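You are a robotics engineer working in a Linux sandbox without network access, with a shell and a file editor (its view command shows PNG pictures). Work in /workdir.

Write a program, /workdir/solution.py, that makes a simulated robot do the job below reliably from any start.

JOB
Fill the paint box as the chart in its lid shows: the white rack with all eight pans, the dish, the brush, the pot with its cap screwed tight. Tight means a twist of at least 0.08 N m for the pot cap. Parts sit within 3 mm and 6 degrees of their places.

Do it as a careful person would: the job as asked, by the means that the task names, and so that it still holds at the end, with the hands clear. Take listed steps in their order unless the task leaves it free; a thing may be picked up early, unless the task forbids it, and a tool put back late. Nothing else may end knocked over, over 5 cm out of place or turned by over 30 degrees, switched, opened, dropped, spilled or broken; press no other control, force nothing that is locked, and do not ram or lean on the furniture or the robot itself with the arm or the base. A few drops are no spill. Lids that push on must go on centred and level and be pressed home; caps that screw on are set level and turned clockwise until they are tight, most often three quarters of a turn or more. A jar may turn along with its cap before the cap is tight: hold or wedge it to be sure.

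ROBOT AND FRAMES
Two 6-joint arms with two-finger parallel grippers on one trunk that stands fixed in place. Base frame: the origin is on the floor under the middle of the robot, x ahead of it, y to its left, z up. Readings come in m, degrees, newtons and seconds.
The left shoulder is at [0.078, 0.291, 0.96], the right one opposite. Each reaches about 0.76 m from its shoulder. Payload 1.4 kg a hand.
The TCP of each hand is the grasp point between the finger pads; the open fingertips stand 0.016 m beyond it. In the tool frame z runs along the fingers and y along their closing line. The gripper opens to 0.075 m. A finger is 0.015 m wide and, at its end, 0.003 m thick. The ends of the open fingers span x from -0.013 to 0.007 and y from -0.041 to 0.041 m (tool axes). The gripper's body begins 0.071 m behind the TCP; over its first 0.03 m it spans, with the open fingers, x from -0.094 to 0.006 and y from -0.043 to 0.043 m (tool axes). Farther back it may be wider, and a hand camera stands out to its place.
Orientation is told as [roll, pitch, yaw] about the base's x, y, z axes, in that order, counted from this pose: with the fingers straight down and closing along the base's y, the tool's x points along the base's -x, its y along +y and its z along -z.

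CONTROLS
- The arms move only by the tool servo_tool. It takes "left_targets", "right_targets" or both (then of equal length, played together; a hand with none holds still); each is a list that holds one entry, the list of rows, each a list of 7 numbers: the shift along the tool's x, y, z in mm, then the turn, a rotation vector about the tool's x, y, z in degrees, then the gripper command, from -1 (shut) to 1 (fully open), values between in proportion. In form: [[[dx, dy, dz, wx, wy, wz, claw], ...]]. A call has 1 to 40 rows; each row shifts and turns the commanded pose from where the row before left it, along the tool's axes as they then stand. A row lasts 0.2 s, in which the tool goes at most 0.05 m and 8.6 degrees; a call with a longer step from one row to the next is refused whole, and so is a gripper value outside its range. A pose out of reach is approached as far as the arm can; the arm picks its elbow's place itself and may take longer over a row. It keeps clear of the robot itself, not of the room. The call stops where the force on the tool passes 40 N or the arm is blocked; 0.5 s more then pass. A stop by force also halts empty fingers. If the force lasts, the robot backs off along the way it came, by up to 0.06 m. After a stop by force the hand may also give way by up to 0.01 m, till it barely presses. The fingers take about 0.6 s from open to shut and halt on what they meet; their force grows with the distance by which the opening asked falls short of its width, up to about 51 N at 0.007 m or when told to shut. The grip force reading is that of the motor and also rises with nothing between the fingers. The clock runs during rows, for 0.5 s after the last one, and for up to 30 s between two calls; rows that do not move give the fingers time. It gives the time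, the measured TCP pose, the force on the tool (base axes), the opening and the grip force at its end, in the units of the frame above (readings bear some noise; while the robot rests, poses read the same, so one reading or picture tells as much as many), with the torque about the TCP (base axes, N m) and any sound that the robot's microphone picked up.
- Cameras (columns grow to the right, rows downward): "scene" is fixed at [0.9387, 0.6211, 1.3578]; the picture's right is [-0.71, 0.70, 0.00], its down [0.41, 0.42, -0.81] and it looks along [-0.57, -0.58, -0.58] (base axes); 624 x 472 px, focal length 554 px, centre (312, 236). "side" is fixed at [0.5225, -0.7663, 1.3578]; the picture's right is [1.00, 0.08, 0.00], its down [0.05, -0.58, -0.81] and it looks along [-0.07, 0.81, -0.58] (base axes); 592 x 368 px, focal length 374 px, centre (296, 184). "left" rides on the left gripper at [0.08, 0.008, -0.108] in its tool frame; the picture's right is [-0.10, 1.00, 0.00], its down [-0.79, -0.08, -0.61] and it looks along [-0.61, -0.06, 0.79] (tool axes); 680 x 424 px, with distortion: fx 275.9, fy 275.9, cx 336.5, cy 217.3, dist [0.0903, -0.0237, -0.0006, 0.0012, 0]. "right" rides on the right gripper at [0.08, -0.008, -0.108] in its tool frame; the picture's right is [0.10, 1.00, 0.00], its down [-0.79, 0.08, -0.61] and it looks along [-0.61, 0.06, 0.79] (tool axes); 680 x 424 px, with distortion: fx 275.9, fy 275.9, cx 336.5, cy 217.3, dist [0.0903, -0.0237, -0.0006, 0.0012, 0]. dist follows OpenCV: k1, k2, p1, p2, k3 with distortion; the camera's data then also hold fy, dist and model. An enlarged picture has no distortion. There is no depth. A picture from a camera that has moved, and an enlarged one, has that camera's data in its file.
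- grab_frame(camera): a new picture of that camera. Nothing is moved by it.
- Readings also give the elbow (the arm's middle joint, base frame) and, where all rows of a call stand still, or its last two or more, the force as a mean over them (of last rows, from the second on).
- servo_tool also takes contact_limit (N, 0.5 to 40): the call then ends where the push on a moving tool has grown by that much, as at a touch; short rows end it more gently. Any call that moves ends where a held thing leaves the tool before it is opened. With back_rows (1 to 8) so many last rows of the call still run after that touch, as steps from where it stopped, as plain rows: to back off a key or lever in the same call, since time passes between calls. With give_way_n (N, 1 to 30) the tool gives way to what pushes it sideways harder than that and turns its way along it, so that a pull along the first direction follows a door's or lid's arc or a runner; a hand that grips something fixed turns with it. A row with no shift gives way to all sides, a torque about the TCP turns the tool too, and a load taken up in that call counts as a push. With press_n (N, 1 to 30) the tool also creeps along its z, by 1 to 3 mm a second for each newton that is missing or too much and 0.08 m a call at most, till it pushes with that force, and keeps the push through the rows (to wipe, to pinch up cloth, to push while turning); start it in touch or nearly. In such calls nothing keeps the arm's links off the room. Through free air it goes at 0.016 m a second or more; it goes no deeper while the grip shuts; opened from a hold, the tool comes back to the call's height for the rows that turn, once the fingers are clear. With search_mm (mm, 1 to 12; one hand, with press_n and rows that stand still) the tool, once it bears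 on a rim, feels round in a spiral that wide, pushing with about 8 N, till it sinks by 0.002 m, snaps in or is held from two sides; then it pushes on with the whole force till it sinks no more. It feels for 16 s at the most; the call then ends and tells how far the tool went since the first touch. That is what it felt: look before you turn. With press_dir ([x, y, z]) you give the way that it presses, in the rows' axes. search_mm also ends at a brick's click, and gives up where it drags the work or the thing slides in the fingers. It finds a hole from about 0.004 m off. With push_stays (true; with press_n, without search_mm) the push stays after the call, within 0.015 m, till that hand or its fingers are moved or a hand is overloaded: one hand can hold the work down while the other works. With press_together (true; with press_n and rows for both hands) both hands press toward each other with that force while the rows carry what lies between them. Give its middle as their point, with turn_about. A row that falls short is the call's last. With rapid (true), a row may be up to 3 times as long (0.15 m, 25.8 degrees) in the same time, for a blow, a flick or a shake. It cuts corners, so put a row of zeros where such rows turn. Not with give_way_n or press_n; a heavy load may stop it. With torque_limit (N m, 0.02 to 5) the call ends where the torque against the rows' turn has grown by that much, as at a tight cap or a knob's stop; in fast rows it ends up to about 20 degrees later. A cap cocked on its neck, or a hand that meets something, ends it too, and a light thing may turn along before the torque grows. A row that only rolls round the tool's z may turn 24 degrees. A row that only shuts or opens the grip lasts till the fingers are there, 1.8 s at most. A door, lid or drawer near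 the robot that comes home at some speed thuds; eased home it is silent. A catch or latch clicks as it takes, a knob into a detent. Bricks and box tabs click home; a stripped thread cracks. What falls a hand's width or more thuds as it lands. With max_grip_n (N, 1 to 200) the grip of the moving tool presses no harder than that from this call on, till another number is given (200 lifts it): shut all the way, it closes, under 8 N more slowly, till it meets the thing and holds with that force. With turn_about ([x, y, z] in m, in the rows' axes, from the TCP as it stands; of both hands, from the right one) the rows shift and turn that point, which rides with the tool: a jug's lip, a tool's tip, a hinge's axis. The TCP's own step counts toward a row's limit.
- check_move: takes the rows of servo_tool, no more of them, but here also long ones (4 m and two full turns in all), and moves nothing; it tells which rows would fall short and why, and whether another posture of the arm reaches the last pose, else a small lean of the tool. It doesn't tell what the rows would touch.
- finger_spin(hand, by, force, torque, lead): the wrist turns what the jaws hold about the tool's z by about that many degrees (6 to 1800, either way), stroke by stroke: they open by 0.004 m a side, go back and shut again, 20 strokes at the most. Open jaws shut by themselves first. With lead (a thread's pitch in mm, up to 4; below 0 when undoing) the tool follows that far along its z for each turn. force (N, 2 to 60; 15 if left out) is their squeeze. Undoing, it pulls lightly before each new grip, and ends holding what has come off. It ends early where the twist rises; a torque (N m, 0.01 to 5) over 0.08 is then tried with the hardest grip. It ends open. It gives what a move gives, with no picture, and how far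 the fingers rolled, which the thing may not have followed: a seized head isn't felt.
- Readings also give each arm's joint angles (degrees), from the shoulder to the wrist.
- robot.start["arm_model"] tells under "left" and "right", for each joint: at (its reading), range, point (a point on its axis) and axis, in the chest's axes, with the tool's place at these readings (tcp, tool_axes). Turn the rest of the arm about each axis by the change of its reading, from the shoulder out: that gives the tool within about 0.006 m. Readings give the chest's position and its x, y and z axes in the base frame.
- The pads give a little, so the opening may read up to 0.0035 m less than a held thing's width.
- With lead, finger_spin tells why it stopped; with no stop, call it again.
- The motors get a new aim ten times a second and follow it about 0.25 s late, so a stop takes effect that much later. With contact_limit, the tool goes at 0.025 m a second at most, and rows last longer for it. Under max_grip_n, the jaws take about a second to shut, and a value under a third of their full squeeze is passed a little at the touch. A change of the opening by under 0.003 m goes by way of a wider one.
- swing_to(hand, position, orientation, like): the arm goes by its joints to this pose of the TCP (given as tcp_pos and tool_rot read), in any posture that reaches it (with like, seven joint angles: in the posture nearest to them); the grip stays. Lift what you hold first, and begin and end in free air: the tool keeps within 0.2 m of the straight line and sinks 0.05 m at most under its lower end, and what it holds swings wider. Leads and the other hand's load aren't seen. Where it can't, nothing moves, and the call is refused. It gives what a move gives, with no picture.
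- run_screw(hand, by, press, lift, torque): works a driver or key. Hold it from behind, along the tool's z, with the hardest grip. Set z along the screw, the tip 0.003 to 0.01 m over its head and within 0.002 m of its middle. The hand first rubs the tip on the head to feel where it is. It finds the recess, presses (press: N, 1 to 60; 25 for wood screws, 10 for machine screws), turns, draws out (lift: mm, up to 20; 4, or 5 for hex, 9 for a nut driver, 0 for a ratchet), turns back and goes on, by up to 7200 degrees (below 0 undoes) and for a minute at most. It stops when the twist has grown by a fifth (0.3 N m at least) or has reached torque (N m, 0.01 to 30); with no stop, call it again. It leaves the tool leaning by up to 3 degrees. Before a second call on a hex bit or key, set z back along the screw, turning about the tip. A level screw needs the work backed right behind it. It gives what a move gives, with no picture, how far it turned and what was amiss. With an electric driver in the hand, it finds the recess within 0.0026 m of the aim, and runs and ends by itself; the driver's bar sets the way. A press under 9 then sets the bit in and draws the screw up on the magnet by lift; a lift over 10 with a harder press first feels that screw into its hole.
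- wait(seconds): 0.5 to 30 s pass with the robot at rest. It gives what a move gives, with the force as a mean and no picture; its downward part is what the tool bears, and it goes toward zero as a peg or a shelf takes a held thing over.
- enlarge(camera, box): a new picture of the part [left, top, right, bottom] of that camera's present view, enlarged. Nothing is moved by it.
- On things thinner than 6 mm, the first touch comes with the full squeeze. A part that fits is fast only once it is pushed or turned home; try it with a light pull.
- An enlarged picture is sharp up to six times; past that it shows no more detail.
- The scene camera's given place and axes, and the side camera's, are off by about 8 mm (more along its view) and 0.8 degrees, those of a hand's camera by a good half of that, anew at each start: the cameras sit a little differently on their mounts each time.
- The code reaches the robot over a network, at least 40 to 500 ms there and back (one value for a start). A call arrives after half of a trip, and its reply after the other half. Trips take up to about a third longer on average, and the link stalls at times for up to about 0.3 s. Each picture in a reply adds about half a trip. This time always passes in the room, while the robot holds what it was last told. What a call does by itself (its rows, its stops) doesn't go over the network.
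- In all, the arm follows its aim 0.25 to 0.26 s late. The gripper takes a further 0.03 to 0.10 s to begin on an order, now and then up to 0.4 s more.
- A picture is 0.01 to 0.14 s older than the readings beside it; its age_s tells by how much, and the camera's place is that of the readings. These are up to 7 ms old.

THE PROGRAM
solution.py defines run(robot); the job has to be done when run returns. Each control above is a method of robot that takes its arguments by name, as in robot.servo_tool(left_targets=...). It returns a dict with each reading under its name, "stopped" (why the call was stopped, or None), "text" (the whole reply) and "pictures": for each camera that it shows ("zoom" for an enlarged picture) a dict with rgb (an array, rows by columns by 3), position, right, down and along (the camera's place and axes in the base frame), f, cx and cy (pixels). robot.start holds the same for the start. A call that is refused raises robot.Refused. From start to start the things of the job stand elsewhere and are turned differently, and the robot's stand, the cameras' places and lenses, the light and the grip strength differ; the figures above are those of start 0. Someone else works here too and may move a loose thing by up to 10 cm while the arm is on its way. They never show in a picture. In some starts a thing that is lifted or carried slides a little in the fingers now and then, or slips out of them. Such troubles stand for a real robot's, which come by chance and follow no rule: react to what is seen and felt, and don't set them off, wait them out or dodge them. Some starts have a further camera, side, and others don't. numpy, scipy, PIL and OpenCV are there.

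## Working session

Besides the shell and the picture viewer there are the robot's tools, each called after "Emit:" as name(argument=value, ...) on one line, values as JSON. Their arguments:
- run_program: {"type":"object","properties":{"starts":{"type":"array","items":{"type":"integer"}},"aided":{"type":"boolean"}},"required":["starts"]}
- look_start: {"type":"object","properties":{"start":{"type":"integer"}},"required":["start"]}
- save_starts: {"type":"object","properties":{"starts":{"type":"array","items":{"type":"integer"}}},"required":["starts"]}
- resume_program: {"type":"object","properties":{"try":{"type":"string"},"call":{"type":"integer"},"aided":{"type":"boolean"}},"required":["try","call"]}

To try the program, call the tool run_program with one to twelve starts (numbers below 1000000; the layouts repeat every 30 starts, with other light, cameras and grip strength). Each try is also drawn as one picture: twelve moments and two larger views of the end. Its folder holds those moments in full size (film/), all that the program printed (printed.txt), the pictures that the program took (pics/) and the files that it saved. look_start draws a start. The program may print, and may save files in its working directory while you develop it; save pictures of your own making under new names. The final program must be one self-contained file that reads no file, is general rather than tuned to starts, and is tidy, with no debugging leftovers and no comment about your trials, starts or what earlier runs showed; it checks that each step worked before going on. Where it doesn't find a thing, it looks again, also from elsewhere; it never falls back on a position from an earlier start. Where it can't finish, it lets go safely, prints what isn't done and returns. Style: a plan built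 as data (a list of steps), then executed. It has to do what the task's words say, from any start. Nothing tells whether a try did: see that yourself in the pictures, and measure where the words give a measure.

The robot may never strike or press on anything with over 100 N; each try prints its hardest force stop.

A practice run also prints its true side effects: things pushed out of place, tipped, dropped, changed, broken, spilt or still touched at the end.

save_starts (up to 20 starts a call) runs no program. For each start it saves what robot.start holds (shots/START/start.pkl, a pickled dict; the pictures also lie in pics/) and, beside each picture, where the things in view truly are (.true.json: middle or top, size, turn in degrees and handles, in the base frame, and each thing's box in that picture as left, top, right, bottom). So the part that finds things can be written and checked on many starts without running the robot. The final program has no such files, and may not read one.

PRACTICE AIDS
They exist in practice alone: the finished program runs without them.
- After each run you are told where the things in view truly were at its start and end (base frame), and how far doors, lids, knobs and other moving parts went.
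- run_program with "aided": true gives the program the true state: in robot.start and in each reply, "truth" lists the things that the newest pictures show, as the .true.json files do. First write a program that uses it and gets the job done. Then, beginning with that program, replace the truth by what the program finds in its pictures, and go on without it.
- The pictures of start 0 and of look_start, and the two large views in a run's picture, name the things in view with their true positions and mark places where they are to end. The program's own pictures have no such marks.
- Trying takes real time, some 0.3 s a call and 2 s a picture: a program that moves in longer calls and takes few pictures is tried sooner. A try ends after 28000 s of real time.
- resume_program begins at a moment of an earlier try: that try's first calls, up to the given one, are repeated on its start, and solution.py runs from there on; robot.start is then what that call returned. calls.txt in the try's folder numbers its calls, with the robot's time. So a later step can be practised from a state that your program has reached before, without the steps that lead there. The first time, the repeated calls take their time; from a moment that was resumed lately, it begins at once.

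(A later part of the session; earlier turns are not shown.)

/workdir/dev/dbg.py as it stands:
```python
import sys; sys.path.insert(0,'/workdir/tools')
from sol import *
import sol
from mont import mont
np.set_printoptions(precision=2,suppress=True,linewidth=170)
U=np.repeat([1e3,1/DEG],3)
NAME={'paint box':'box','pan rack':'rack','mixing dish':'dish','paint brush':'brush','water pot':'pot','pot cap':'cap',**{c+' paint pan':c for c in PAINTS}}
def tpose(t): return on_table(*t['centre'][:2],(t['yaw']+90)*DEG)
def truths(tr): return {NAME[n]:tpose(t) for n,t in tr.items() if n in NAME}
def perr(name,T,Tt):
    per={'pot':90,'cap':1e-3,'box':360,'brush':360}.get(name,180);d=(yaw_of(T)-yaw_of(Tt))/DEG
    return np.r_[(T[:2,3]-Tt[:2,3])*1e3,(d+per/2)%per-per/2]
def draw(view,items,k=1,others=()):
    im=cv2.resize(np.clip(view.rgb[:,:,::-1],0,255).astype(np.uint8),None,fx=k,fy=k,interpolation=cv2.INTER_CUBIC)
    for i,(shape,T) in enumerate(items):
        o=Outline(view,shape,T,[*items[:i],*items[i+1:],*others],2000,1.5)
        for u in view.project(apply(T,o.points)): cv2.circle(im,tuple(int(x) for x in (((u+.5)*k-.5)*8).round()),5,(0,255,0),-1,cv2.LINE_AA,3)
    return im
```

```bash
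cd /workdir; cat src/i_job.py
```

```text
# ---------------------------------------------------------------- the job

# A step: a part, what it goes into, its pose there, how high the rim stands over that, the push that seats
# it, and whether it is screwed on.
Step = namedtuple("Step", "part home seat rim push screwed", defaults=(False,))
# Where the left hand looks from: x, y, z, heading and lean. The right hand's places mirror these.
LOOKOUTS = [(0.36, 0.18, 1.0, 0, 0), (0.36, 0.18, 1.0, 0, 28), (0.40, 0.36, 1.0, -15, 20), (0.30, 0.33, 0.98, 0, 0),
            (0.56, 0.42, 1.0, -35, 35), (0.52, 0.26, 1.02, 0, 25)]
PARKED = (0.24, 0.42, 0.97, 25, 5)
PITCH, THREAD_DEPTH = 3 * MM, 7.2 * MM
# The cap is turned with this squeeze at first, so far at a time, and holds firm when the twist rises by this much.
TURNING_SQUEEZE, NOTCH, TIGHT = 15, 10 * DEG, 0.14
# Open fingers go round the cap this much higher, to keep off the pot's corners.
LIFT = 5 * MM
ATTEMPTS = 6


def make_plan(chart):
    """The pans go in from the rack's knob outwards, which leaves the fingers most room."""
    def pocket(name, height):
        return shift(*np.array([*POCKETS[name][:2], height]) * MM)

    wells = sorted(zip(chart, WELLS), key=lambda well: abs(well[1]))
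    return [*(Step(paint, "rack", shift(0, y * MM, WELL_FLOOR), 5.6 * MM, 4) for paint, y in wells),
            Step("rack", "box", pocket("rack", 8.2), 5 * MM, 6),
            Step("dish", "box", pocket("dish", 7.8), 4 * MM, 5),
            Step("brush", "box", pocket("brush", 15.5), 10 * MM, 8),
            Step("pot", "box", pocket("pot", 7.8), 8 * MM, 5),
            Step("cap", "pot", shift(z=27 * MM), 0, 3, screwed=True)]


def stays(T, expected):
    change = offset(T, expected)
    return np.linalg.norm(change[:3]) < 0.012 and abs(change[5]) < 12 * DEG


class Job:
    def __init__(self, robot):
        self.world, self.grudges, self.failures = World(robot), Grudges(), Counter()
        self.parts, self.arms = self.world.parts, self.world.arms
        self.plan, self.searches, self.box_dragged = [], Counter(), np.zeros(6)

    # ---- going and looking

    def travel(self, arm, T):
        goal = arm.posture(T)
        if room(goal) < 0:
            raise Trouble(f"the {arm.hand} arm cannot reach there")
        arm.follow(route(self.world, arm, goal))

    def station(self, arm, station):
        T = station_pose(arm, *station)
        if arm.posture(T) is None or np.abs(arm.posture(T) - arm.q).max() > 5 * DEG:
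            self.travel(arm, T)

    def make_way_for(self, arm):
        self.station(next(other for other in self.arms.values() if other is not arm), PARKED)

    def rise(self, arm, away=None):
        """Backs off from the work the given or the freest way, nearer to the shoulder if the arm is too short for it."""
        T, obstacles = arm.tool.pose, self.world.obstacles(self.world.held_by(arm))
        inward = (shoulder(arm.hand) - T[:3, 3]) * [1, 1, 0]
        goals = [shift(*way * HOVER + share * inward) @ T for way in ([UP, -T[:3, 2]] if away is None else [away])
                 for share in (0, 0.01, 0.02, 0.04, 0.08)]
        goals = [goal for goal in goals if room(arm.posture(goal)) > 0.3] or goals[-1:]
        if away is None and len(goals) > 1:
            goals.sort(key=lambda goal: -min(0.5, clearance(arm.body(arm.posture(goal), arm.width), obstacles)))
        arm.glide(goals[0], 1.5 * DEG)

    def review(self, view, parts=None, wary=True):
        """Follows up the loose parts in a wide view, and looks for those that are lost."""
        parts = parts or self.parts.values()
        for part in parts:
            if part.found and part.parent is None:
                self.world.track(view, part)
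        for part in parts:
            if not part.found and (self.parts["box"].found or part.name == "box"):
                self.world.detect(view, part, wary=wary)
        for step in self.plan:
            if self.parts[step.part] in parts and not self.parts[step.part].found and self.parts[step.home].known:
                self.look_on_seat(view, step)
        if self.parts["box"].found:
            self.world.note_chart(view)
            self.world.table.note(view, self.world.items() + self.world.hands())

    def survey(self, enough, least=0):
        """Looks from one lookout after another until enough is known; on a second round, weaker finds count too."""
        for count, (wary, lookout, arm) in enumerate(itertools.product((True, False), LOOKOUTS, self.arms.values())):
            if count >= least and enough():
                return
            with contextlib.suppress(Trouble):
                self.station(arm, lookout)
                self.review(self.world.view(arm.hand), wary=wary)
        for name in self.world.cameras:
            if name not in SIDE and not enough():
                self.review(self.world.view(name), wary=False)

    def look_on_seat(self, view, step):
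        """Looks for a lost part on its seat, where it may have stayed or fallen; a find has to hold when enlarged."""
        part, home, seat = self.parts[step.part], self.parts[step.home], shift(z=-0.5 * THREAD_DEPTH * step.screwed) @ step.seat

        def fits(view):
            return self.world.trial(view, part, home.pose @ seat, spread(1.5, 2, 2, 2))[0] > part.look.sure

        if fits(view) and fits(near := self.world.view(view.name, apply(home.pose @ seat, 2 * part.skin))):
            part.reset(seat, UNSEATED, home)
            part.found, part.seat = self.world.observe(near, part).quality > GOOD_FIT, None if step.screwed else seat
            if not step.screwed:
                self.check_seats(near, [part])

    def look_about(self, part):
        """Looks closely, from one side after another, at the place where a part was last."""
        point, guesses = part.pose[:3, 3], []
        for side in (0, 40 * DEG, -40 * DEG):
            options = []
            for arm, lean in itertools.product(self.arms.values(), (0, 12, 24, 36)):
                x, y, _ = point - shoulder(arm.hand)
                T = pose(tool_axes(np.arctan2(y, x) + side, lean * DEG), point) @ shift(z=-0.09 - 0.6 * part.shape.radius)
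                if option := stance(self.world, arm, T, FULL_WIDTH, self.world.obstacles()):
                    options.append((option.cost, arm, T))
            if options and not part.found:
                _, arm, T = min(options, key=lambda option: option[0])
                with contextlib.suppress(Trouble):
                    self.make_way_for(arm)
                    arm.opening = FULL_WIDTH
                    self.travel(arm, T)
                    view = self.world.view(arm.hand)
                    self.review(view)
                    if guesses and not part.found:
                        self.world.bear_out(view, part, guesses)
                    if not part.found:
                        guesses += self.world.rummage(view, part)

    def find(self, *parts):
        """Searches for those of some parts that are lost, or lie in something that is."""
        for part in parts:
            if part.home is not None and part.found:
                self.find(part.home)
            while not part.found and self.searches[part] < 2:
                self.searches[part] += 1
                if part.ever_found:
                    self.look_about(part)
                self.survey(lambda: part.found)
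            if not part.found:
                raise Trouble(f"the {part.name} is not to be seen")
            self.searches[part] = 0

    def get_bearings(self):
        for arm in self.arms.values():
            self.station(arm, LOOKOUTS[0])
            self.world.calibrate(arm)
        self.survey(lambda: self.world.chart() and all(part.found for part in self.parts.values() if part.handling), 6)

    def sight(self, move, home, seat):
        """Measures the held part and what it goes into in one picture."""
        part = move.part
        view = self.world.view(move.arm.hand, np.vstack([part.corners(0.01), apply(home.pose @ seat @ inverse(part.pose), part.corners(0.022))]))
        fits = [self.world.observe(view, home, MOVED), self.world.observe(view, part, SLID)]
        if min(fit.quality for fit in fits) < GOOD_FIT:
            raise Trouble(f"the {part.name} or the {home.name} is not where it should be")

    def holding(self, move, T):
        """The tool's pose that brings the held part to a pose, however it sits in the fingers, if the hand has room there."""
        part, arm = move.part, move.arm
        q = arm.posture(T @ inverse(part.local))
        if q is not None:
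            body = arm.body(q, arm.width)
            if clearance(body[body[:, 3] > 3 * MM], self.world.obstacles(part, *self.world.riders(part))) < -0.5:
                raise Trouble(f"the {part.name} sits askew in the fingers")
        return T @ inverse(part.local)

    # ---- taking and letting go

    def approach(self, move):
        """Brings the open hand over a part, and tells whether the part still lies there."""
        part, arm, expected = move.part, move.arm, move.part.pose
        self.make_way_for(arm)
        arm.opening = (move.grip.width + 2 * move.grip.gap) * MM
        self.travel(arm, shift(*move.pick.away * HOVER) @ part.pose @ move.pick.turn @ move.hold)
        self.review(self.world.view(arm.hand))
        return part.known and stays(part.pose, expected)

    def close_in(self, move, lift=0.0):
        """Brings the open fingers round a part. If clutter hides it from there, the last sight of it has to do."""
        for height in (0.4 * HOVER, lift):
            move.arm.glide(shift(*move.pick.away * height) @ move.part.pose @ move.pick.turn @ move.hold)
        self.seen_between_fingers(move)

    def seen_between_fingers(self, move):
        part = move.part
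        view = self.world.view(move.arm.hand, part.corners(0.012 if part.home is None else 0.03))
        if part.home is not None:
            self.world.observe(view, part.home)
        return self.world.observe(view, part, MOVED if part.home is None else UNSEATED).quality > GOOD_FIT

    def clasp(self, move, turn, squeeze):
        move.arm.settle(move.part.pose @ turn @ move.hold, PAD, (1, 1, 0.8, 2, 2, 2.5))
        move.arm.grip(0, max_grip_n=squeeze)
        self.check_hold(move)

    @staticmethod
    def holds(move):
        return -4.5 < move.arm.width / MM - move.grip.width < 2.5

    def check_hold(self, move):
        if not self.holds(move):
            raise Trouble(f"the {move.part.name} is not held")

    def take(self, move):
        part, arm = move.part, move.arm
        self.close_in(move)
        self.clasp(move, move.pick.turn, part.handling.squeeze)
        part.local, part.seat = part.local @ move.pick.turn, None
        part.attach(arm.tool)
        part.loosen(np.diag([0.5 * MM, 3 * MM, 0.4 * MM, 3 * DEG, 1 * DEG, 4 * DEG]) ** 2)
        part.expect(arm.tool, inverse(move.hold), (50, 0.5, 50, 1, 50, 1))
        if part.name != "box":
            arm.load = part.handling.weight
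            self.rise(arm, move.pick.away)
            self.check_hold(move)

    def release(self, move, share):
        """Opens the fingers by a share of the grip's gap, and farther if they come to rest on something."""
        arm = move.arm
        arm.load = 0.0
        arm.grip((move.grip.width + 2 * max(1.5, share * move.grip.gap)) * MM)
        if arm.width > arm.opening + 0.7 * MM:
            arm.grip(arm.width + 6 * MM)

    def set_down(self, move):
        """Brings the held part to its spot on the table; the box is dragged there."""
        part, arm = move.part, move.arm

        def goal(height):
            return self.holding(move, shift(z=height) @ move.spot @ move.place.turn)

        if part.name == "box":
            before = part.pose
            arm.drag(goal(0))
            self.box_dragged += offset(part.pose, before)
        else:
            self.travel(arm, shift(*move.place.away * 0.8 * HOVER) @ goal(0))
            self.check_hold(move)
            self.world.observe(self.world.view(arm.hand, part.corners(0.01)), part, SLID)
            arm.glide(goal(6 * MM))
            arm.glide(goal(-2 * MM), 0.5 * DEG)
            arm.press(2, part.local[:3, 3])
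            if abs(part.pose[2, 3] - move.spot[2, 3]) > 6 * MM:
                raise Trouble(f"the {part.name} does not come to rest on the table")
        self.release(move, 0.6)
        part.rest()
        self.rise(arm, move.place.away)
        self.review(self.world.view(arm.hand))

    def rake(self, move):
        """Presses the shut fingertips on a part's far edge and draws it to its spot."""
        part, arm, hold = move.part, move.arm, move.pick.turn @ move.hold
        self.close_in(move, 7 * MM)
        arm.settle(shift(z=6 * MM) @ part.pose @ hold, PAD, (1.5, 1.5, 2, 3, 3, 3))
        way = offset(move.spot, part.pose)[:3]
        for shares in ([0], [0.17, 0.33, 0.5], [0.67, 0.83, 1]):
            postures = [arm.posture(shift(*way * share) @ part.pose @ hold) for share in shares]
            arm.follow([q + arm.strain(-3 * UP, PAD) for q in postures], 0.7 * DEG)
        arm.glide(shift(*way + HOVER * UP) @ part.pose @ hold)
        part.reset(shift(*way) @ part.pose, MOVED)
        self.review(self.world.view(arm.hand))

    # ---- seating

    def carry(self, step, move):
        """Brings the held part over its seat, wherever that is by now, and gives the move as it then stands."""
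        part, arm, home = move.part, move.arm, self.parts[step.home]
        for _ in range(3):
            expected = home.pose
            self.travel(arm, shift(*move.place.away * HOVER) @ home.pose @ step.seat @ move.place.turn @ inverse(part.local))
            self.check_hold(move)
            self.review(self.world.view(arm.hand), [home.home or home])
            if home.known and stays(home.pose, expected):
                return move
            self.find(home)
            self.make_way_for(arm)
            places = places_of(self.world, part, step, self.grudges, [(arm, move.grasp)])
            if not places:
                break
            move = move._replace(place=places[arm, move.grasp])
        raise Trouble(f"the {home.name} has moved away")

    def insert(self, step, move):
        """Lands the held part on its seat, again and again until it is seen to be in."""
        part, arm, home, seat = move.part, move.arm, self.parts[step.home], step.seat @ move.place.turn
        x, y = part.shape.high[:2] / MM
        tolerance = np.array([0.7, 0.7, 2, *np.minimum(np.array([1.2 / y, 1 / x, 0.7 / max(x, y)]) / DEG, 2)])
        on_rim = shift(z=step.rim) @ seat, (99, 99, 0.6, 99, 99, 99)

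        def goal(height, away=UP):
            return self.holding(move, shift(*away * height) @ home.pose @ seat)

        for attempt in range(8):
            off = part.against(home, seat)[0]
            if off[2] > step.rim + 3 * MM or np.abs(off[3:]).max() > 10 * DEG:
                if attempt:
                    self.rise(arm, move.place.away)
                    self.sight(move, home, seat)
                    arm.glide(goal(HOVER, move.place.away))
                self.sight(move, home, seat)
                arm.settle(goal(0.9 * HOVER, move.place.away), part.local[:3, 3], tolerance * [2, 2, 4, 2, 2, 2])
            arm.glide(goal(step.rim + 4 * MM))
            self.sight(move, home, seat)
            arm.settle(goal(step.rim + 4 * MM), part.local[:3, 3], tolerance)
            arm.glide(goal(-MM), 0.5 * DEG)
            arm.press(step.push + arm.load, part.local[:3, 3])
            part.loosen(spread(0.3, 0.3, 1.5, 1.5))
            home.loosen(spread(0.7, 0, 0, 0.4))
            arm.tool.loosen(spread(0.4, 0.4, 0.2, 0.2))
            self.sight(move, home, seat)
            if step.screwed and part.surprise(home, *on_rim) < 3:
                part.expect(home, *on_rim)
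            if part.surprise(home, seat, (0.5, 0.5, 0.5, *2 * tolerance[3:])) < 3:
                return part.reset(seat, spread(0.3, 0.3, 0.5, 0.6), home)
            if part.small and not step.screwed and part.surprise(home, *on_rim) < 2.5:
                part.expect(home, *on_rim)
        raise Trouble(f"the {part.name} does not go in")

    def leave(self, move, seat):
        """Lets go of a seated part, widely if there is room for that."""
        part, arm = move.part, move.arm
        body = arm.body(arm.q, (move.grip.width + 2 * move.grip.gap) * MM)
        obstacles = self.world.obstacles(part, *self.world.riders(part))
        roomy = all(clearance(body + [*move.place.away * HOVER * share, 0], obstacles) > 0.7 for share in (0, 0.3, 1))
        self.release(move, 1 if roomy else 0)
        self.back_off(move, seat)

    def back_off(self, move, seat):
        move.part.reset(seat, spread(0.3, 0.3, 0.5, 0.6), move.part.home)
        move.part.seat = seat
        self.rise(move.arm, move.place.away)
        self.check_seats(self.world.view(move.arm.hand), [move.part])

    def seems_seated(self, view, part, seat):
        """Whether a view shows a part on a seat; a part that is hidden gets the benefit of the doubt."""
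        self.world.observe(view, part.home, MOVED if part.home.parent is None else None)
        part.reset(seat, spread(0.5, 0.5, 0.7, 0.7), part.home)
        fit = self.world.observe(view, part, UNSEATED)
        part.found = fit.shown < 0.5 or fit.quality > (GOOD_FIT if fit.colours > 0.4 else 0.7)
        return part.found and part.surprise(part.home, seat, (0.8, 0.8, 0.8, 2, 2, 2)) < 3

    def check_seats(self, view, parts):
        """Takes back the seat of each part that a view shows to be off it, also when enlarged."""
        for part in parts:
            if not (self.seems_seated(view, part, part.seat)
                    or self.seems_seated(self.world.view(view.name, part.corners(0.03)), part, part.seat)):
                part.seat = None

    # ---- screwing

    def arc(self, move, start, angles):
        """The postures in which the hand has followed the cap's thread clockwise from a pose."""
        middle = move.part.pose[:3, 3]
        postures = [move.arm.posture(shift(*middle - UP * PITCH * a / (2 * np.pi)) @ pose(Rz(-a)) @ shift(*-middle) @ start) for a in angles]
        if min(map(room, postures)) < -0.5:
            raise Trouble(f"the {move.arm.hand} arm cannot turn the {move.part.name}")
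        return postures

    def stroke(self, move, usual):
        """Turns the hand clockwise round the cap as far as it can. Gives the twists felt, and whether the cap held firm."""
        arm, start, twists, firm = move.arm, move.arm.tool.pose, [], False
        postures = self.arc(move, start, np.arange(0, move.place.sweep + DEG, NOTCH / 2))
        lean_in = arm.strain(-2 * UP * self.holds(move), apply(inverse(start), move.part.pose[:3, 3]))
        aims = [q + arm.trail(q) * np.tanh((q - last) / (0.3 * DEG)) + lean_in for last, q in zip(postures, postures[1:])]
        while 2 * len(twists) < len(aims) and not firm:
            twists.append(arm.send(aims[2 * len(twists):][:2])[f"{arm.hand}_torque"][2])
            firm = usual is not None and twists[-1] - usual[len(twists) - 1] > TIGHT
        arm.send([arm.q + TWITCH, arm.q])
        return twists, firm

    def wind(self, step, move, usual):
        """Makes one stroke, lets go, turns back and looks how far the cap has come."""
        part, (twists, firm) = move.part, self.stroke(move, usual)
        turned = min(len(twists) * NOTCH, move.place.sweep)
        depth = self.depth(step) + self.holds(move) * PITCH * (turned - firm * NOTCH) / (2 * np.pi)
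        self.release(move, 0.8)
        part.reset(shift(z=-min(depth, THREAD_DEPTH)) @ step.seat @ move.place.turn, spread(0.3, 1, 0.7, 0.1), self.parts[step.home])
        back = np.linspace(turned, 0, int(turned / (15 * DEG)) + 2)
        move.arm.follow(self.arc(move, shift(*move.place.away * LIFT) @ part.pose @ move.hold, back))
        if not self.seen_between_fingers(move):
            raise Trouble(f"the {part.name} is not between the fingers")
        return twists, firm

    def screw(self, step, move):
        """Turns the cap stroke by stroke, until it is down and has held firm twice in a row.

        A first stroke with open fingers shows what twist the joints take by themselves. If the cap is
        down and still turns freely, the pads are slipping on it and have to squeeze harder.
        """
        felt, firm_strokes, squeeze = [self.wind(step, move, None)[0]], 0, TURNING_SQUEEZE
        for _ in range(round(1200 * DEG / move.place.sweep) + 4):
            down = self.depth(step) > 0.8 * THREAD_DEPTH
            self.clasp(move, np.eye(4), squeeze)
            twists, firm = self.wind(step, move, np.median(felt[:5], axis=0))
            firm_strokes = firm_strokes + 1 if firm else 0
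            if firm_strokes > 1 and self.depth(step) > 0.7 * THREAD_DEPTH:
                return self.back_off(move, shift(z=-THREAD_DEPTH) @ step.seat @ move.place.turn)
            if not firm and down:
                squeeze = min(squeeze + 3, 2 * TURNING_SQUEEZE)
            elif not firm:
                felt.append(twists)
        raise Trouble(f"the {move.part.name} does not get tight")

    def depth(self, step):
        """How far a cap has gone down its thread."""
        return step.seat[2, 3] - self.parts[step.part].local[2, 3]

    def on_thread(self, step):
        part, home = self.parts[step.part], self.parts[step.home]
        return (step.screwed and part.home is home and np.linalg.norm(part.local[:2, 3]) < 2 * MM
                and self.depth(step) > -MM and part.local[2, 2] > np.cos(5 * DEG))

    def screw_on(self, step):
        """Takes a cap that is on its thread with the grasp that turns it best, and screws it tight."""
        part = self.parts[step.part]
        part.local = shift(z=-self.depth(step)) @ step.seat
        places = places_of(self.world, part, step, self.grudges)
        move = best_move(part, places, places)
        if move is None:
            raise Trouble(f"no grasp can turn the {part.name}")
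        with self.making(move), self.grudges.blaming("place", move):
            if self.approach(move):
                self.close_in(move, LIFT)
                self.screw(step, move)

    # ---- the steps

    def put(self, step):
        """Carries out a step, with whatever moves have to come first."""
        part, home = self.parts[step.part], self.parts[step.home]
        for _ in range(9):
            self.find(part, home)
            if self.done(step):
                return
            if self.on_thread(step):
                self.screw_on(step)
            else:
                self.make(choose_move(self.world, part, step, self.grudges), step)
        raise Trouble(f"the {part.name} does not get nearer to its place")

    def make(self, move, step=None):
        """Takes a part and brings it to a spot on the table, or to the seat of a step."""
        with self.making(move):
            with self.grudges.blaming("pick", move):
                if not self.approach(move) or move.spot is None and not self.parts[step.home].known:
                    return
                if move.grip is RAKE:
                    return self.rake(move)
                self.take(move)
            if move.spot is not None:
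                return self.set_down(move)
            move = self.carry(step, move)
            with self.grudges.blaming("place", move):
                self.insert(step, move)
                if not step.screwed:
                    return self.leave(move, step.seat @ move.place.turn)
                self.wind(step, move, None)
                self.rise(move.arm, move.place.away)

    @contextlib.contextmanager
    def making(self, move):
        try:
            yield
        except Exception:
            self.recover(move)
            raise

    def put_aside(self, move):
        """Sets a held part down on a free spot of the table."""
        part, arm = move.part, move.arm
        self.rise(arm)
        for T in itertools.islice(free_spots(self.world, part, part.pose[:3, 3]), 250):
            places = stances(self.world, part, T, part.handling.turns, 0.6, [(arm, move.grasp)])
            if places:
                return self.set_down(move._replace(place=places[arm, move.grasp], spot=T))

    def lower(self, move):
        """Brings a held part straight down onto whatever is under it."""
        part, arm = move.part, move.arm
        obstacles = self.world.obstacles(part, *self.world.riders(part))
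        points = np.vstack([np.pad(apply(part.pose, part.skin), ((0, 0), (0, 1)), constant_values=MM), arm.body(arm.q, arm.width)])
        drop = next(drop for drop in itertools.count(0, 2 * MM) if clearance(points - [0, 0, drop + 2 * MM, 0], obstacles) < 0.5)
        arm.glide(shift(z=-drop) @ arm.tool.pose)

    def recover(self, move):
        """Leaves the hand empty and clear of the work after a move has failed. Its part has to be found anew."""
        part, arm = move.part, move.arm
        on_neck = any(np.linalg.norm(part.against(self.parts[step.home], step.seat)[0][:3]) < 4 * MM
                      for step in self.plan if step.screwed and step.part == part.name)
        for put_down in (self.put_aside, self.lower):
            with contextlib.suppress(Trouble):
                if part.held and self.holds(move) and part.name != "box" and not on_neck:
                    put_down(move)
        with contextlib.suppress(Trouble):
            if arm.opening == 0:
                self.release(move, 1)
        if part.held:
            part.rest()
        part.found, part.seat = False, None
        with contextlib.suppress(Trouble):
            if arm.tool.pose[2, 3] < TABLE + 0.07:
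                self.rise(arm)
            self.review(self.world.view(arm.hand))

    def done(self, step):
        part = self.parts[step.part]
        return part.seat is not None and part.found

    def next_step(self):
        """The first step that is still open; among the pans, one that has failed lets the others go first."""
        waiting = [step for step in self.plan if not self.done(step) and self.failures[step.part] < ATTEMPTS]
        alike = [step for step in waiting if step.home == waiting[0].home == "rack"] or waiting[:1]
        return min(alike, key=lambda step: self.failures[step.part] // 2, default=None)

    def work_through(self):
        while step := self.next_step():
            attempt(self.put, step)
            self.failures[step.part] += not self.done(step)

    def put_box_back(self):
        """Drags the box back if it has been dragged far."""
        box = self.parts["box"]
        for _ in range(3):
            if slide_length(self.box_dragged) > 0.03:
                self.find(box)
                spots = [nudge(box.pose, -share * self.box_dragged * [1, 1, 0, 0, 0, 1]) for share in (0.85, 0.7)]
                if move := move_to_spot(self.world, box, picks_of(self.world, box, self.grudges), spots, None):
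                    attempt(self.make, move)

    def inspect(self):
        """Looks at everything that has been seated once more, from both sides."""
        for arm in self.arms.values():
            with contextlib.suppress(Trouble):
                self.make_way_for(arm)
                arm.opening = FULL_WIDTH
                middle = self.parts["box"].pose[:3, 3]
                self.station(arm, (middle[0] - 0.06, SIDE[arm.hand] * middle[1] + 0.06, 0.93, -10, 25))
                view = self.world.view(arm.hand)
                self.review(view, [self.parts["box"]])
                self.check_seats(view, [self.parts[step.part] for step in self.plan if self.done(step) and self.parts[step.part].known])

    def withdraw(self):
        for arm in self.arms.values():
            attempt(self.station, arm, PARKED)

    def carry_out(self):
        self.get_bearings()
        if not self.world.chart():
            raise Trouble("the chart in the lid is not to be seen")
        self.plan = make_plan(self.world.chart())
        for _ in range(3):
            self.work_through()
            attempt(self.put_box_back)
            self.inspect()
            if all(map(self.done, self.plan)):
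                return
            self.failures.clear()
            self.searches.clear()


def attempt(action, *arguments):
    try:
        action(*arguments)
    except Exception as trouble:
        print(f"Trouble: {trouble}.")


def run(robot):
    job = Job(robot)
    attempt(job.carry_out)
    job.withdraw()
    missing = [step.part for step in job.plan or make_plan(PAINTS) if not job.done(step)]
    print("Not done: " + ", ".join(missing) if missing else "The box is filled and the cap is tight.")
```

```bash
cd /workdir; cat tools/wrapper.py; cat tools/build.py; cat dev/rp.py
```

```text
import sys; sys.path.insert(0,'/workdir/dev')
from tr import *
def body(robot,G):
    sol.ATTEMPTS=3;G.limit=1800
    sol.run(robot)
def run(robot): main(robot,body)
import glob,sys
src=[open(f).read().strip('\n') for f in sorted(glob.glob('/workdir/src/[a-z]_*.py'))]
text='\n\n\n'.join(src)+'\n'
open('/workdir/dev/sol.py','w').write(text)
if 'final' in sys.argv: open('/workdir/solution.py','w').write(text)
print(len(text.splitlines()),'lines')
"""replay a run up to a call, pickle the job"""
import sys,os; sys.path.insert(0,'/workdir/dev')
from dbg import *
from rec import *
class Halt(BaseException): pass
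class Dummy:
    Refused=Replay.Refused
def replay(run,call):
    R=Replay(run);box={}
    o=sol.choose_move
    def cm(*a):
        if R.i>=call: raise Halt()
        return o(*a)
    sol.choose_move=cm
    job=Job(R);sol.ATTEMPTS=3
    try:
        job.carry_out()
    except Halt: pass
    sol.choose_move=o
    freeze(job,job.plan,R.start,R.truth,f'/workdir/runs/{run}/job{R.i}.pkl')
def freeze(job,plan,start,truth,f):
    d=Dummy();d.start=start;d.truth=truth;keep=job.world.robot;job.world.robot=d
    for a in job.arms.values(): a.robot=d
    pickle.dump((job,plan),open(f,'wb'))
    job.world.robot=keep
    for a in job.arms.values(): a.robot=keep
def thaw(f):
    import __main__;__main__.Dummy=Dummy
    return pickle.load(open('/workdir/runs/'+f,'rb'))
if __name__=='__main__': replay(sys.argv[1],int(sys.argv[2]))
```

```bash
cd /workdir; python tools/build.py; head -20 dev/dbg.py; cat dev/tr.py | head -120; cat src/h_planner.py
```

```text
2306 lines
import sys; sys.path.insert(0,'/workdir/tools')
from sol import *
import sol
from mont import mont
np.set_printoptions(precision=2,suppress=True,linewidth=170)
U=np.repeat([1e3,1/DEG],3)
NAME={'paint box':'box','pan rack':'rack','mixing dish':'dish','paint brush':'brush','water pot':'pot','pot cap':'cap',**{c+' paint pan':c for c in PAINTS}}
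def tpose(t): return on_table(*t['centre'][:2],(t['yaw']+90)*DEG)
def truths(tr): return {NAME[n]:tpose(t) for n,t in tr.items() if n in NAME}
def perr(name,T,Tt):
    per={'pot':90,'cap':1e-3,'box':360,'brush':360}.get(name,180);d=(yaw_of(T)-yaw_of(Tt))/DEG
    return np.r_[(T[:2,3]-Tt[:2,3])*1e3,(d+per/2)%per-per/2]
def draw(view,items,k=1,others=()):
    im=cv2.resize(np.clip(view.rgb[:,:,::-1],0,255).astype(np.uint8),None,fx=k,fy=k,interpolation=cv2.INTER_CUBIC)
    for i,(shape,T) in enumerate(items):
        o=Outline(view,shape,T,[*items[:i],*items[i+1:],*others],2000,1.5)
        for u in view.project(apply(T,o.points)): cv2.circle(im,tuple(int(x) for x in (((u+.5)*k-.5)*8).round()),5,(0,255,0),-1,cv2.LINE_AA,3)
    return im
"""dev: wraps the job with logging"""
import sys,time,traceback,os
from dbg import *
from rec import Rec
class T: pass
class Halt(BaseException): pass
INV={b:a for a,b in NAME.items()}
def install(robot,pics=True):
    G=T();G.robot=robot;G.n=0;G.job=None
    os.makedirs('dbg',exist_ok=True)
    def clock():
        for n,k,r in robot.log[::-1]:
            if 'clock' in r: return r['clock']
    def P(*a): print('[%d %.0f]'%(len(robot.log)-1,clock()),*a,file=G.f,flush=True)
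    G.P=P;G.f=open('trace.txt','w')
    def wrap(cls,name,after=None,before=None):
        o=getattr(cls,name)
        def f(self,*a,**k):
            if before: before(self,*a,**k)
            r=o(self,*a,**k)
            if after: after(self,r,*a,**k)
            return r
        setattr(cls,name,f)
    def lean(m): return np.arccos(-m.hold[2,2])/DEG*np.sign(LEANS[m.grasp%len(LEANS)]+1e-6)
    def terr(part):
        t=robot.truth.get(INV.get(part.name))
        return '' if not t else 'err %s z %.3f tilt %s'%(perr(part.name,part.pose,tpose(t)).round(1),t['centre'][2],t['tilt'])
    wrap(Job,'approach',before=lambda s,m:P('PICK',m.part.name,m.arm.hand,'w',m.grip.width,'lean %.0f cost %.1f %.1f'%(lean(m),m.pick.cost,m.place.cost),'spot' if m.spot is not None else '','q',(m.arm.posture(m.part.pose@m.pick.turn@m.hold)/DEG).round()),
        after=lambda s,r,m:P(' approached',r,terr(m.part)))
    wrap(Job,'take',after=lambda s,r,m:P(' held w %.1f'%(m.arm.width*1e3),'in hand',offset(m.part.local,inverse(m.hold))*U))
    def tru(part,home,seat):
        if INV[part.name] not in robot.truth or INV[home.name] not in robot.truth: return ''
        R=robot.truth[INV[home.name]];t=robot.truth[INV[part.name]];Th=tpose(R);Th[2,3]=R['foot_top_z'][0]
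        per={'pot':90,'rack':180}.get(home.name,360)*DEG;d=yaw_of(home.pose)-yaw_of(Th);Th=Th@pose(Rz(np.round(d/per)*per))
        p=apply(inverse(Th),np.array(t['centre']))-seat[:3,3];p[2]-=part.shape.middle[2]
        return 'true %s yaw %.0f tilt %s'%((p*1e3).round(1),t['yaw']-R['yaw'],t['tilt'])
    G.tru=tru
    def off(part,home,seat): return (offset(inverse(home.pose)@part.pose,seat)*U).round(1)
    wrap(Job,'sight',after=lambda s,r,m,home,seat:P('  sight',off(m.part,home,seat),'q',G.q[-2:],tru(m.part,home,seat)))
    def cs(s,r,view,parts):
        for p in parts:
            st=[x for x in G.plan if x.part==p.name][0]
            P(' SEAT' if p.seat is not None else ' UNSEATED',p.name,G.fits.get(p.name),off(p,p.home,p.seat)if p.seat is not None else '',tru(p,p.home,st.seat))
    wrap(Job,'check_seats',after=cs)
    def wb(s): G.plan=s.plan
    wrap(Job,'work_through',before=wb)
    wrap(Job,'recover',before=lambda s,m:P(' recover',m.part.name,sys.exc_info()[1]))
    def att(action,*a):
        try: action(*a)
        except Trouble as t: P('TROUBLE',t)
        except Exception: P('TROUBLE BUG');traceback.print_exc(file=G.f);print(traceback.format_exc()[-300:])
    sol.attempt=att
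    def lim(s,*a,**k):
        if clock()>G.limit: raise Halt()
    G.limit=2300;wrap(World,'view',before=lim)
    wrap(Job,'look_about',before=lambda s,p:P(' ABOUT',p.name,terr(p)))
    def ls(s,r,v,st):
        if s.parts[st.part].found: P('   found on seat',st.part,s.parts[st.part].seat is not None)
    wrap(Job,'look_on_seat',after=ls)
    wrap(World,'rummage',after=lambda s,r,v,p:P('   rummage',p.name,[round(g.score,2) for g in r]))
    wrap(World,'bear_out',after=lambda s,r,v,p,g:P('   rummage borne out',p.name,'found' if p.found else 'no',terr(p),'tilt %.0f z %.3f'%(np.arccos(np.clip(p.pose[2,2],-1,1))/DEG,apply(p.pose,p.shape.middle)[2])))
    wrap(Job,'rake',before=lambda s,m:P(' RAKE',m.part.name,robot.truth[INV[m.part.name]]['centre'] if INV[m.part.name] in robot.truth else ''),after=lambda s,r,m:P(' set raked',m.part.found,m.part.pose[:2,3]*1e3,robot.truth[INV[m.part.name]]['centre'] if INV[m.part.name] in robot.truth else '',terr(m.part)))
    wrap(Job,'clasp',before=lambda s,m,t,q:m.part.name=='cap' and q not in(15,25) and P('   squeeze',q))
    wrap(Job,'set_down',before=lambda s,m:P(' set down at',m.spot[:2,3]*1e3,round(yaw_of(m.spot)/DEG)),after=lambda s,r,m:P(' set',m.part.pose[:2,3]*1e3,terr(m.part)))
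    wrap(Job,'wind',after=lambda s,r,st,m,u:P('   LOG %.1f'%(s.depth(st)/MM),r,tru(m.part,s.parts['pot'],st.seat)))
    wrap(Frame,'surprise',after=lambda s,r,*a:P('   surprise %.1f'%r))
    wrap(Arm,'glide',after=lambda s,r,X,*a,**k:np.abs(s.error(X,PAD)[:3]).max()>.003 and P('  glide err',(s.error(X,PAD)*U).round(1)))
    G.nud=0
    def nb(s,c): G.nud+=1
    wrap(Arm,'nudge_joints',before=nb)
    def sa(s,r,X,p,t): (G.nud>4 or np.abs(s.error(X,p)*U/t).max()>1) and P('  settle',G.nud,(s.error(X,p)*U).round(1));G.nud=0
    wrap(Arm,'settle',after=sa)
    def pb(s,*a,**k): G.T0=s.tool.pose
    wrap(Arm,'press',before=pb,after=lambda s,r,*a,**k:P('  press moved',(offset(s.tool.pose@shift(*PAD),G.T0@shift(*PAD))*U).round(1),'F',robot.log[-2][2].get(s.hand+'_wrist_force')))
    def snd(s,r,*a,**k):
        x={k:v for k,v in r.items() if 'sound' in k or 'hear' in k}
        if x: P('   SOUND',x)
    wrap(Arm,'send',after=snd)
    def tb(s,v,p): G.was=p.found
    wrap(World,'track',before=tb,after=lambda s,r,v,p:(not p.found or not p.small and p.handling and 'q0.' in G.fits.get(p.name,'') and float(G.fits[p.name][1:5])<.5 and float(G.fits[p.name][-4:])>.3) and P('   LOST' if not p.found else '   weak',p.name,G.fits[p.name],terr(p)))
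    G.q=[];G.view=None;G.fits={}
    def oa(s,r,view,part,*a):
        G.q.append(float(round(r.quality,2)));G.fits[part.name]='q%.2f c%.2f s%.2f'%(r.quality,r.colours,r.shown)
        if r.quality<GOOD_FIT and r.shown>.5: P('   poor',part.name,'%.2f %.2f'%(r.quality,r.shown))
    wrap(World,'observe',after=oa)
    def db(s,v,p,*a,**k): G.before=p.local
    wrap(World,'detect',before=db,after=lambda s,r,view,part,*a,**k:np.abs(part.local-G.before).max()>1e-9 and P('   found',part.name,(part.pose[:2,3]*1e3).round(),terr(part)))
    def flush():
        if G.view and pics:
            v,n=G.view;w=G.job.world;v.T=v.camera.pose
            cv2.imwrite('dbg/%04d.jpg'%n,draw(v,w.items()+w.hands(),1),[1,80])
        G.view=None
    G.flush=flush
    def va(s,r,*a,**k): G.view=(r,len(robot.log)-1)
    wrap(World,'view',before=lambda *a,**k:flush(),after=va)
    wrap(Arm,'send',before=lambda *a,**k:flush())
    def ji(s,r,*a): G.job=s
    wrap(Job,'__init__',after=ji)
    return G
def main(robot,body,pics=True):
    robot=Rec(robot);G=install(robot,pics);t0=time.process_time()
    try: body(robot,G)
    except Halt: print('HALT')
    except Exception: traceback.print_exc(file=G.f);print(traceback.format_exc()[-300:])
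    G.flush();G.P('cpu %.0f'%(time.process_time()-t0));robot.save()
    if G.job:
        t=G.job.world.table;cv2.imwrite('table.png',np.dstack([np.isnan(t.covered)*120,t.known*120,np.nan_to_num(t.covered)*255]).astype(np.uint8)[::-1,::-1])

def inject(G,names,seed=None,chance=1.0):
    """dev: lets go of a carried part at a random moment of its first carry"""
    robot=G.robot;rng=np.random.default_rng(seed or int(abs(robot.start['left_tcp_pos'][0])*1e5+robot.start['left_joint angles'][0]*10));G.left=None;todo=set(names)
    o=Job.take
    def take(s,m):
        o(s,m)
        if m.part.name in todo and rng.random()<chance: todo.discard(m.part.name);G.left=[int(rng.uniform(1,75)),m]
    Job.take=take
    inner=robot.__getattr__('servo_tool')
    def servo(**k):
        if G.left:
            n,m=G.left;key=m.arm.hand+'_targets'
# ---------------------------------------------------------------- choosing grasps and ways

# A way to stand at a part: what it costs, the turn of the part that is used, the way in and out, the points
# of the arm, and how far the hand can turn clockwise from there.
Stance = namedtuple("Stance", "cost turn away body sweep", defaults=(0,))
# A way to move a part with one grasp, to its seat or else to a spot on the table, and the room that it needs.
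Move = namedtuple("Move", "cost part arm grasp grip hold pick place spot needs")
HOVER = 0.035
# A part that lies this far from the shoulder, and whose grasps cost this much, is first raked nearer by this much.
FAR, AWKWARD, RAKING = 0.62, 10, 0.06
HUBS = [(0.34, 0.25, 0.95, 0, 10), (0.42, 0.12, 0.9, -25, 25)]


def stance(world, arm, T, width, obstacles):
    """How the arm stands with the tool at a pose, with a free way out from there; None if it cannot."""
    q = arm.posture(T)
    if room(q) < 0.8:
        return None
    body = arm.body(q, width)
    clear = clearance(body, obstacles)
    if clear < 0.35:
        return None
    lean, outward = np.arccos(np.clip(-T[2, 2], -1, 1)), T[:3, 3] - shoulder(arm.hand)
    cost = ((lean / (30 * DEG)) ** 2 + 0.6 / clear ** 2 + 12 / room(q) + 0.3 * (q[5] / (90 * DEG)) ** 2
            + 2 * np.hypot(*outward[:2]) + 1.5 * world.table.grazed_by(body))
    for extra, away in enumerate((UP, -T[:3, 2])):
        above = [arm.posture(shift(*away * HOVER * share) @ T) for share in (0.3, 1)]
        if min(map(room, above)) > min(room(q) - 0.3, 1.5) and all(
                clearance(arm.body(a, width), obstacles) > min(0.8 * clear, 0.8) for a in above):
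            return Stance(cost + extra, None, away, body)
    return None


def with_sweeps(ring):
    """From the stances all round a cap, those from which the hand can go on clockwise."""
    for k, first in enumerate(ring):
        run = list(itertools.takewhile(lambda each: each and each.cost < first.cost + 1.5, [ring[k - n] for n in range(9)])) if first else []
        if len(run) > 2:
            yield first._replace(cost=np.mean([first.cost, np.mean([each.cost for each in run])]) + 10 / len(run),
                                 sweep=(len(run) - 1) * 2 * np.pi / len(ring))


def stances(world, part, T, turns, gap, keys=None, screwed=False):
    """The best stance at a part in a pose for each arm and grasp, with a share of the grip's gap open."""
    riders, found = world.riders(part), {}
    obstacles = world.obstacles(part, *riders) + part.items(T)[1:] + [(rider.shape, T @ inverse(part.pose) @ rider.pose) for rider in riders]
    if keys is None:
        keys = [(arm, index) for arm in world.arms.values() for index, (grip, _) in enumerate(part.grasps) if grip.headings]
    for arm, index in keys:
        grip, hold = part.grasps[index][0], inverse(part.local) if part.held else part.grasps[index][1]
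        width = (grip.width + 1 + 2 * gap * grip.gap) * MM
        options = [(stance(world, arm, T @ turn @ hold, width, obstacles), turn) for turn in turns]
        options = [option and option._replace(cost=option.cost + grip.cost / 2, turn=turn) for option, turn in options]
        options = list(with_sweeps(options) if screwed else filter(None, options))
        if options:
            found[arm, index] = min(options, key=lambda option: option.cost)
    return found


def best_move(part, picks, places, spot=None):
    """The cheapest move with a grasp that suits both ends, or None."""
    costs = {key: picks[key].cost + (1.5 if spot is None else 1) * places[key].cost for key in picks if key in places}
    if not costs:
        return None
    key = min(costs, key=costs.get)
    needs = np.vstack([picks[key].body, places[key].body] + ([] if spot is None else [part.outline(spot)]))
    return Move(costs[key], part, *key, *part.grasps[key[1]], picks[key], places[key], spot, needs)


def cheapest(options, count):
    return dict(sorted(options.items(), key=lambda item: item[1].cost)[:count])


def free_spots(world, part, near, keep_clear=None):
    """Poses on the bare table where a part may be put down, at handy distance and near a point first."""
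    places = [np.array(place) for place in itertools.product(np.arange(0.3, 0.62, 0.015), np.arange(-0.42, 0.43, 0.03))]
    obstacles, chance = world.obstacles(part, *world.riders(part)), np.random.default_rng(0)

    def free(T):
        outline = part.outline(T)
        return (world.table.is_bare(outline, True) and clearance(outline, obstacles) > 1
                and (keep_clear is None or clearance(keep_clear, part.items(T), False) > 2))

    for place in sorted(places, key=lambda p: np.hypot(2 * (p[0] - 0.42), p[1] - near[1])):
        yield from itertools.islice(filter(free, (on_table(*place, yaw * DEG) for yaw in chance.permutation(range(-90, 90, 15)))), 2)


def box_slides(world, box):
    """Poses that the box can be dragged to, the nearest first. Its lid hides what is behind it, so it only comes forward."""
    obstacles, back = world.obstacles(box, *world.riders(box)), np.array([[0.105, -0.125, 0], [0.105, 0.125, 0]])
    least = min(1, 0.8 * clearance(box.outline(box.pose), obstacles))
    twists = [np.array([x, y, 0, 0, 0, yaw]) * UNITS for x, y, yaw in itertools.product(range(-60, 0, 15), range(-75, 76, 15), range(-20, 21, 10))]
    for twist in sorted(twists, key=slide_length):
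        outlines = [box.outline(nudge(box.pose, twist * share)) for share in (1, 0.67, 0.33)]
        if (apply(inverse(box.pose) @ nudge(box.pose, twist), back)[:, 0].max() < 0.095 and world.table.is_bare(outlines[0], False)
                and all(clearance(outline, obstacles) > least for outline in outlines)):
            yield nudge(box.pose, twist)


def slide_length(twist):
    return np.linalg.norm(twist * [1, 1, 0, 0, 0, 0.14])


def move_to_spot(world, part, picks, spots, sequel, patience=15):
    """The move to one of the first few spots that is cheapest together with its sequel, or None.

    The sequel, if there is one, gives the move that is to follow at a spot, or None where that cannot be made.
    """
    picks, moves = cheapest(picks, 5), []
    for T in itertools.islice(spots, 250):
        move = best_move(part, picks, stances(world, part, T, part.handling.turns, 0.6, picks), T)
        if move and sequel is None:
            moves.append(move)
        elif move and (after := sequel(T)):
            moves.append(move._replace(cost=move.cost + after.cost, needs=np.vstack([move.needs, after.needs])))
        if len(moves) > patience:
            break
    return min(moves, key=lambda move: move.cost, default=None)


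def picks_of(world, part, grudges):
    return grudges.added("pick", part, stances(world, part, part.pose, part.handling.turns, 1))


def rakes_of(world, part, grudges):
    """For a far part: the stances that draw it nearer, each with the room for its whole way, and where it gets to."""
    arm = world.arms["left" if part.pose[1, 3] > 0 else "right"]
    inward = (shoulder(arm.hand) - part.pose[:3, 3]) * [1, 1, 0]
    spot, found = shift(*RAKING * inward / np.linalg.norm(inward)) @ part.pose, {}
    if np.linalg.norm(inward) > FAR and clearance(part.outline(spot), world.obstacles(part)) > 0.3:
        keys = [(arm, index) for index, (grip, _) in enumerate(part.grasps) if grip is RAKE]
        for key, first in stances(world, part, part.pose, part.handling.turns, 0, keys).items():
            if first.away is UP and (last := stances(world, part, spot, [first.turn], 0, [key]).get(key)):
                found[key] = first._replace(body=np.vstack([first.body, last.body, part.outline(spot)]))
    return grudges.added("pick", part, found), spot


def places_of(world, part, step, grudges, keys=None):
    goal = world.parts[step.home].pose @ step.seat
    return grudges.added("place", part, stances(world, part, goal, part.handling.turns, step.screwed * 0.7, keys, step.screwed))


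def move_towards_seat(world, part, step, grudges):
    """The best first move: straight to the seat, or to a spot where the part can be taken better; or None."""
    picks, places = picks_of(world, part, grudges), places_of(world, part, step, grudges)
    if places and all(pick.cost > AWKWARD for pick in picks.values()):
        drawn, spot = rakes_of(world, part, grudges)
        if drawn and (not picks or world.table.is_bare(part.outline(spot), False)):
            return best_move(part, drawn, drawn, spot)
    if not picks or not places:
        return None
    moves, places = [best_move(part, picks, places)], cheapest(places, 5)
    least = min(option.cost for option in picks.values()) + 1.5 * min(option.cost for option in places.values())
    if moves[0] is None or moves[0].cost > least + 5:
        near = (part.pose[:3, 3] + 2 * (world.parts[step.home].pose @ step.seat)[:3, 3]) / 3
        moves.append(move_to_spot(world, part, picks, free_spots(world, part, near),
                                  lambda T: best_move(part, stances(world, part, T, part.handling.turns, 1, places), places)))
    return min(filter(None, moves), key=lambda move: move.cost, default=None)


def move_upright(world, part, grudges):
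    """For a pan that has fallen over: a move that tips it onto a better face, or lays it handier for that; or None."""
    now, turns = levelled(part.pose[:3, :3]), part.handling.turns
    if now[2, 2] > 0.5 or part.name not in PAINTS:
        return None
    tipped = Rx(110 * DEG) if now[2, 2] < -0.5 else Ry(30 * DEG) if abs(now[2, 0]) > 0.5 else Rx(30 * DEG)
    places = [T @ spin for T in itertools.islice(free_spots(world, part, part.pose[:3, 3]), 120) for spin in spins(2)]

    def picks(T, axes):
        keys = [(arm, index) for arm in world.arms.values() for index, (grip, hold) in enumerate(part.grasps)
                if grip is not RAKE and not grip.headings and any(points_down(pose(axes) @ turn @ hold) for turn in turns)]
        return grudges.added("pick", part, stances(world, part, T, turns, 1, keys))

    def move_to(axes, sequel=None):
        return move_to_spot(world, part, picks(part.pose, axes), [T @ part.lying(axes) for T in places], sequel, 5)

    def tipping(T):
        options = picks(T, tipped)
        return best_move(part, options, options)

    return move_to(tipped) or move_to(now, tipping)


def points_down(T):
    """Whether a tool's lean leaves its camera and its body above the fingertips."""
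    return T[2, 2] < -0.7 and -0.7 < T[2, 0] < 0.55


def loose_parts(world, part, step):
    """The other parts that may be moved out of a step's way."""
    return [other for other in world.parts.values() if other.found and other.parent is None
            and other.handling and other.name not in ("box", "rack", part.name, step.home)]


def move_blocker(world, part, step, grudges):
    """A move that takes another loose part out of the way, or None."""
    loose = loose_parts(world, part, step)
    with world.ignoring(loose):
        wanted = move_towards_seat(world, part, step, grudges)
    for other in sorted(loose, key=lambda other: clearance(wanted.needs, other.items(), False)) if wanted else []:
        if clearance(wanted.needs, other.items(), False) < 1.2:
            spots = free_spots(world, other, other.pose[:3, 3], wanted.needs)
            if move := move_to_spot(world, other, picks_of(world, other, grudges), spots, None, 5):
                return move
    return None


def move_box_off(world, part, grudges, others=()):
    """A drag of the box that frees a part which lies too close to it or under its lid, or None."""
    box = world.parts["box"]
    with world.ignoring([box, *others]):
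        wanted = cheapest(picks_of(world, part, grudges) or rakes_of(world, part, grudges)[0], 12)

    def sequel(T):
        picks = {key: pick._replace(cost=pick.cost + 1 / clear + 15 * slide_length(offset(T, box.pose)))
                 for key, pick in wanted.items() if (clear := clearance(pick.body, box.items(T), False)) > 0.8}
        return best_move(part, picks, picks)

    return move_to_spot(world, box, picks_of(world, box, grudges), filter(sequel, box_slides(world, box)), sequel, 40)


def move_home_nearer(world, part, step, grudges):
    """A move of what the part goes into, to where the hand can get at the seat; or None."""
    home = world.parts[step.home]
    home, resting = home.home or home, (home.home or home).local
    spots = box_slides(world, home) if home.name == "box" else free_spots(world, home, home.pose[:3, 3])

    def sequel(T):
        home.local = T
        places = places_of(world, part, step, grudges)
        home.local = resting
        return best_move(part, places, places)

    return move_to_spot(world, home, picks_of(world, home, grudges), spots, sequel, 5)


def choose_move(world, part, step, grudges):
    """The next move for a step; if the part cannot be moved yet, one that makes room for it."""
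    move = move_towards_seat(world, part, step, grudges) or move_upright(world, part, grudges) or move_blocker(world, part, step, grudges)
    if not move and not picks_of(world, part, grudges):
        move = move_box_off(world, part, grudges) or move_box_off(world, part, grudges, loose_parts(world, part, step))
    elif not move:
        move = move_home_nearer(world, part, step, grudges)
    if not move:
        raise Trouble(f"no way to bring the {part.name} to its place")
    return move


class Grudges:
    """The grasps that have failed, so that others are tried next."""

    def __init__(self):
        self.failures = []

    @contextlib.contextmanager
    def blaming(self, kind, move):
        try:
            yield
        except Trouble:
            self.failures.append((kind, move))
            raise

    def added(self, kind, part, options):
        def grudge(arm, index):
            return sum(2 * np.exp(-np.linalg.norm(offset(part.grasps[index][1], move.hold)[3:]) / (15 * DEG))
                       for what, move in self.failures if (what, move.part, move.arm) == (kind, part, arm))

        return {key: option._replace(cost=option.cost + grudge(*key)) for key, option in options.items()}


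def station_pose(arm, x, y, z, heading, lean):
    """A pose of the left hand, or its mirror image for the right one."""
    side = SIDE[arm.hand]
    return pose(tool_axes(side * heading * DEG, lean * DEG), (x, side * y, z))


def route(world, arm, goal):
    """Postures that lead to a goal clear of everything, as low and as short as may be."""
    start, width, load = arm.q, max(arm.width, arm.opening), world.held_by(arm)
    other = next(a for a in world.arms.values() if a is not arm)
    obstacles = world.obstacles(*([load, *world.riders(load)] if load else [])) + [(shape, other.tool.pose) for shape in (PALM, CAMERA)]
    ends = [arm.pose_at(q)[:3, 3] for q in (start, goal)]

    def points_at(q):
        if load is None:
            return arm.body(q, width)
        margins = 2 * MM + 0.04 * np.linalg.norm(load.skin, axis=1)
        return np.vstack([arm.body(q, width), np.c_[apply(arm.pose_at(q) @ load.local, load.skin), margins]])

    tight = [(clearance(points, obstacles) - 0.25, world.table.grazed_by(points)) for points in map(points_at, (start, goal))]

    def allowed(q, care):
        points, gone = points_at(q), [np.linalg.norm(arm.pose_at(q)[:3, 3] - end) for end in ends]
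        if care > 0.5 and world.table.grazed_by(points) and not any(grazed and d < 0.08 for (_, grazed), d in zip(tight, gone)):
            return False
        points[:, 3] += care * min(0.02, 0.25 * min(gone))
        return clearance(points, obstacles) > min(0.5 + care / 2, *(clear + d / 0.06 for (clear, _), d in zip(tight, gone)))

    def free(a, b, care):
        shares = np.linspace(0, 1, int(np.abs(b - a).max() / (1.5 * DEG)) + 3)[1:]
        return all(allowed(a + (b - a) * t, care) for t in np.random.default_rng(0).permutation(shares))

    def detours(q):
        T = arm.pose_at(q)
        inward = (shoulder(arm.hand) - T[:3, 3]) * [1, 1, 0]
        inward /= np.linalg.norm(inward)
        for up, back in itertools.product((0.015, 0.035, 0.07, 0.13), (0, 0.05, 0.13)):
            vias = (arm.posture(nudge(T, np.r_[up * UP + back * inward, lean * np.cross(UP, inward)])) for lean in (0, 12 * DEG))
            yield from itertools.islice((via for via in vias if room(via) > 1.5), 1)

    nodes = [start, goal, *detours(start), *detours(goal), *(arm.posture(station_pose(arm, *hub)) for hub in HUBS)]
    places = np.array([arm.pose_at(q)[:3, 3] for q in nodes])
    lengths = np.linalg.norm((places[:, None] - places) * [1, 1, 2.5], axis=2) + 0.03
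    for care in (1, 0.6, 0.2):
        queue, done = [(0, 0, [0])], {k for k in range(2, len(nodes)) if not allowed(nodes[k], care)}
        while queue:
            _, length, path = heapq.heappop(queue)
            last = path[-1]
            if last not in done and (last == 0 or free(nodes[path[-2]], nodes[last], care)):
                if last == 1:
                    return [nodes[k] for k in path[1:]]
                done.add(last)
                for k in set(range(len(nodes))) - done:
                    heapq.heappush(queue, (length + lengths[last, k] + lengths[k, 1], length + lengths[last, k], path + [k]))
    raise Trouble(f"no free way for the {arm.hand} arm")
```

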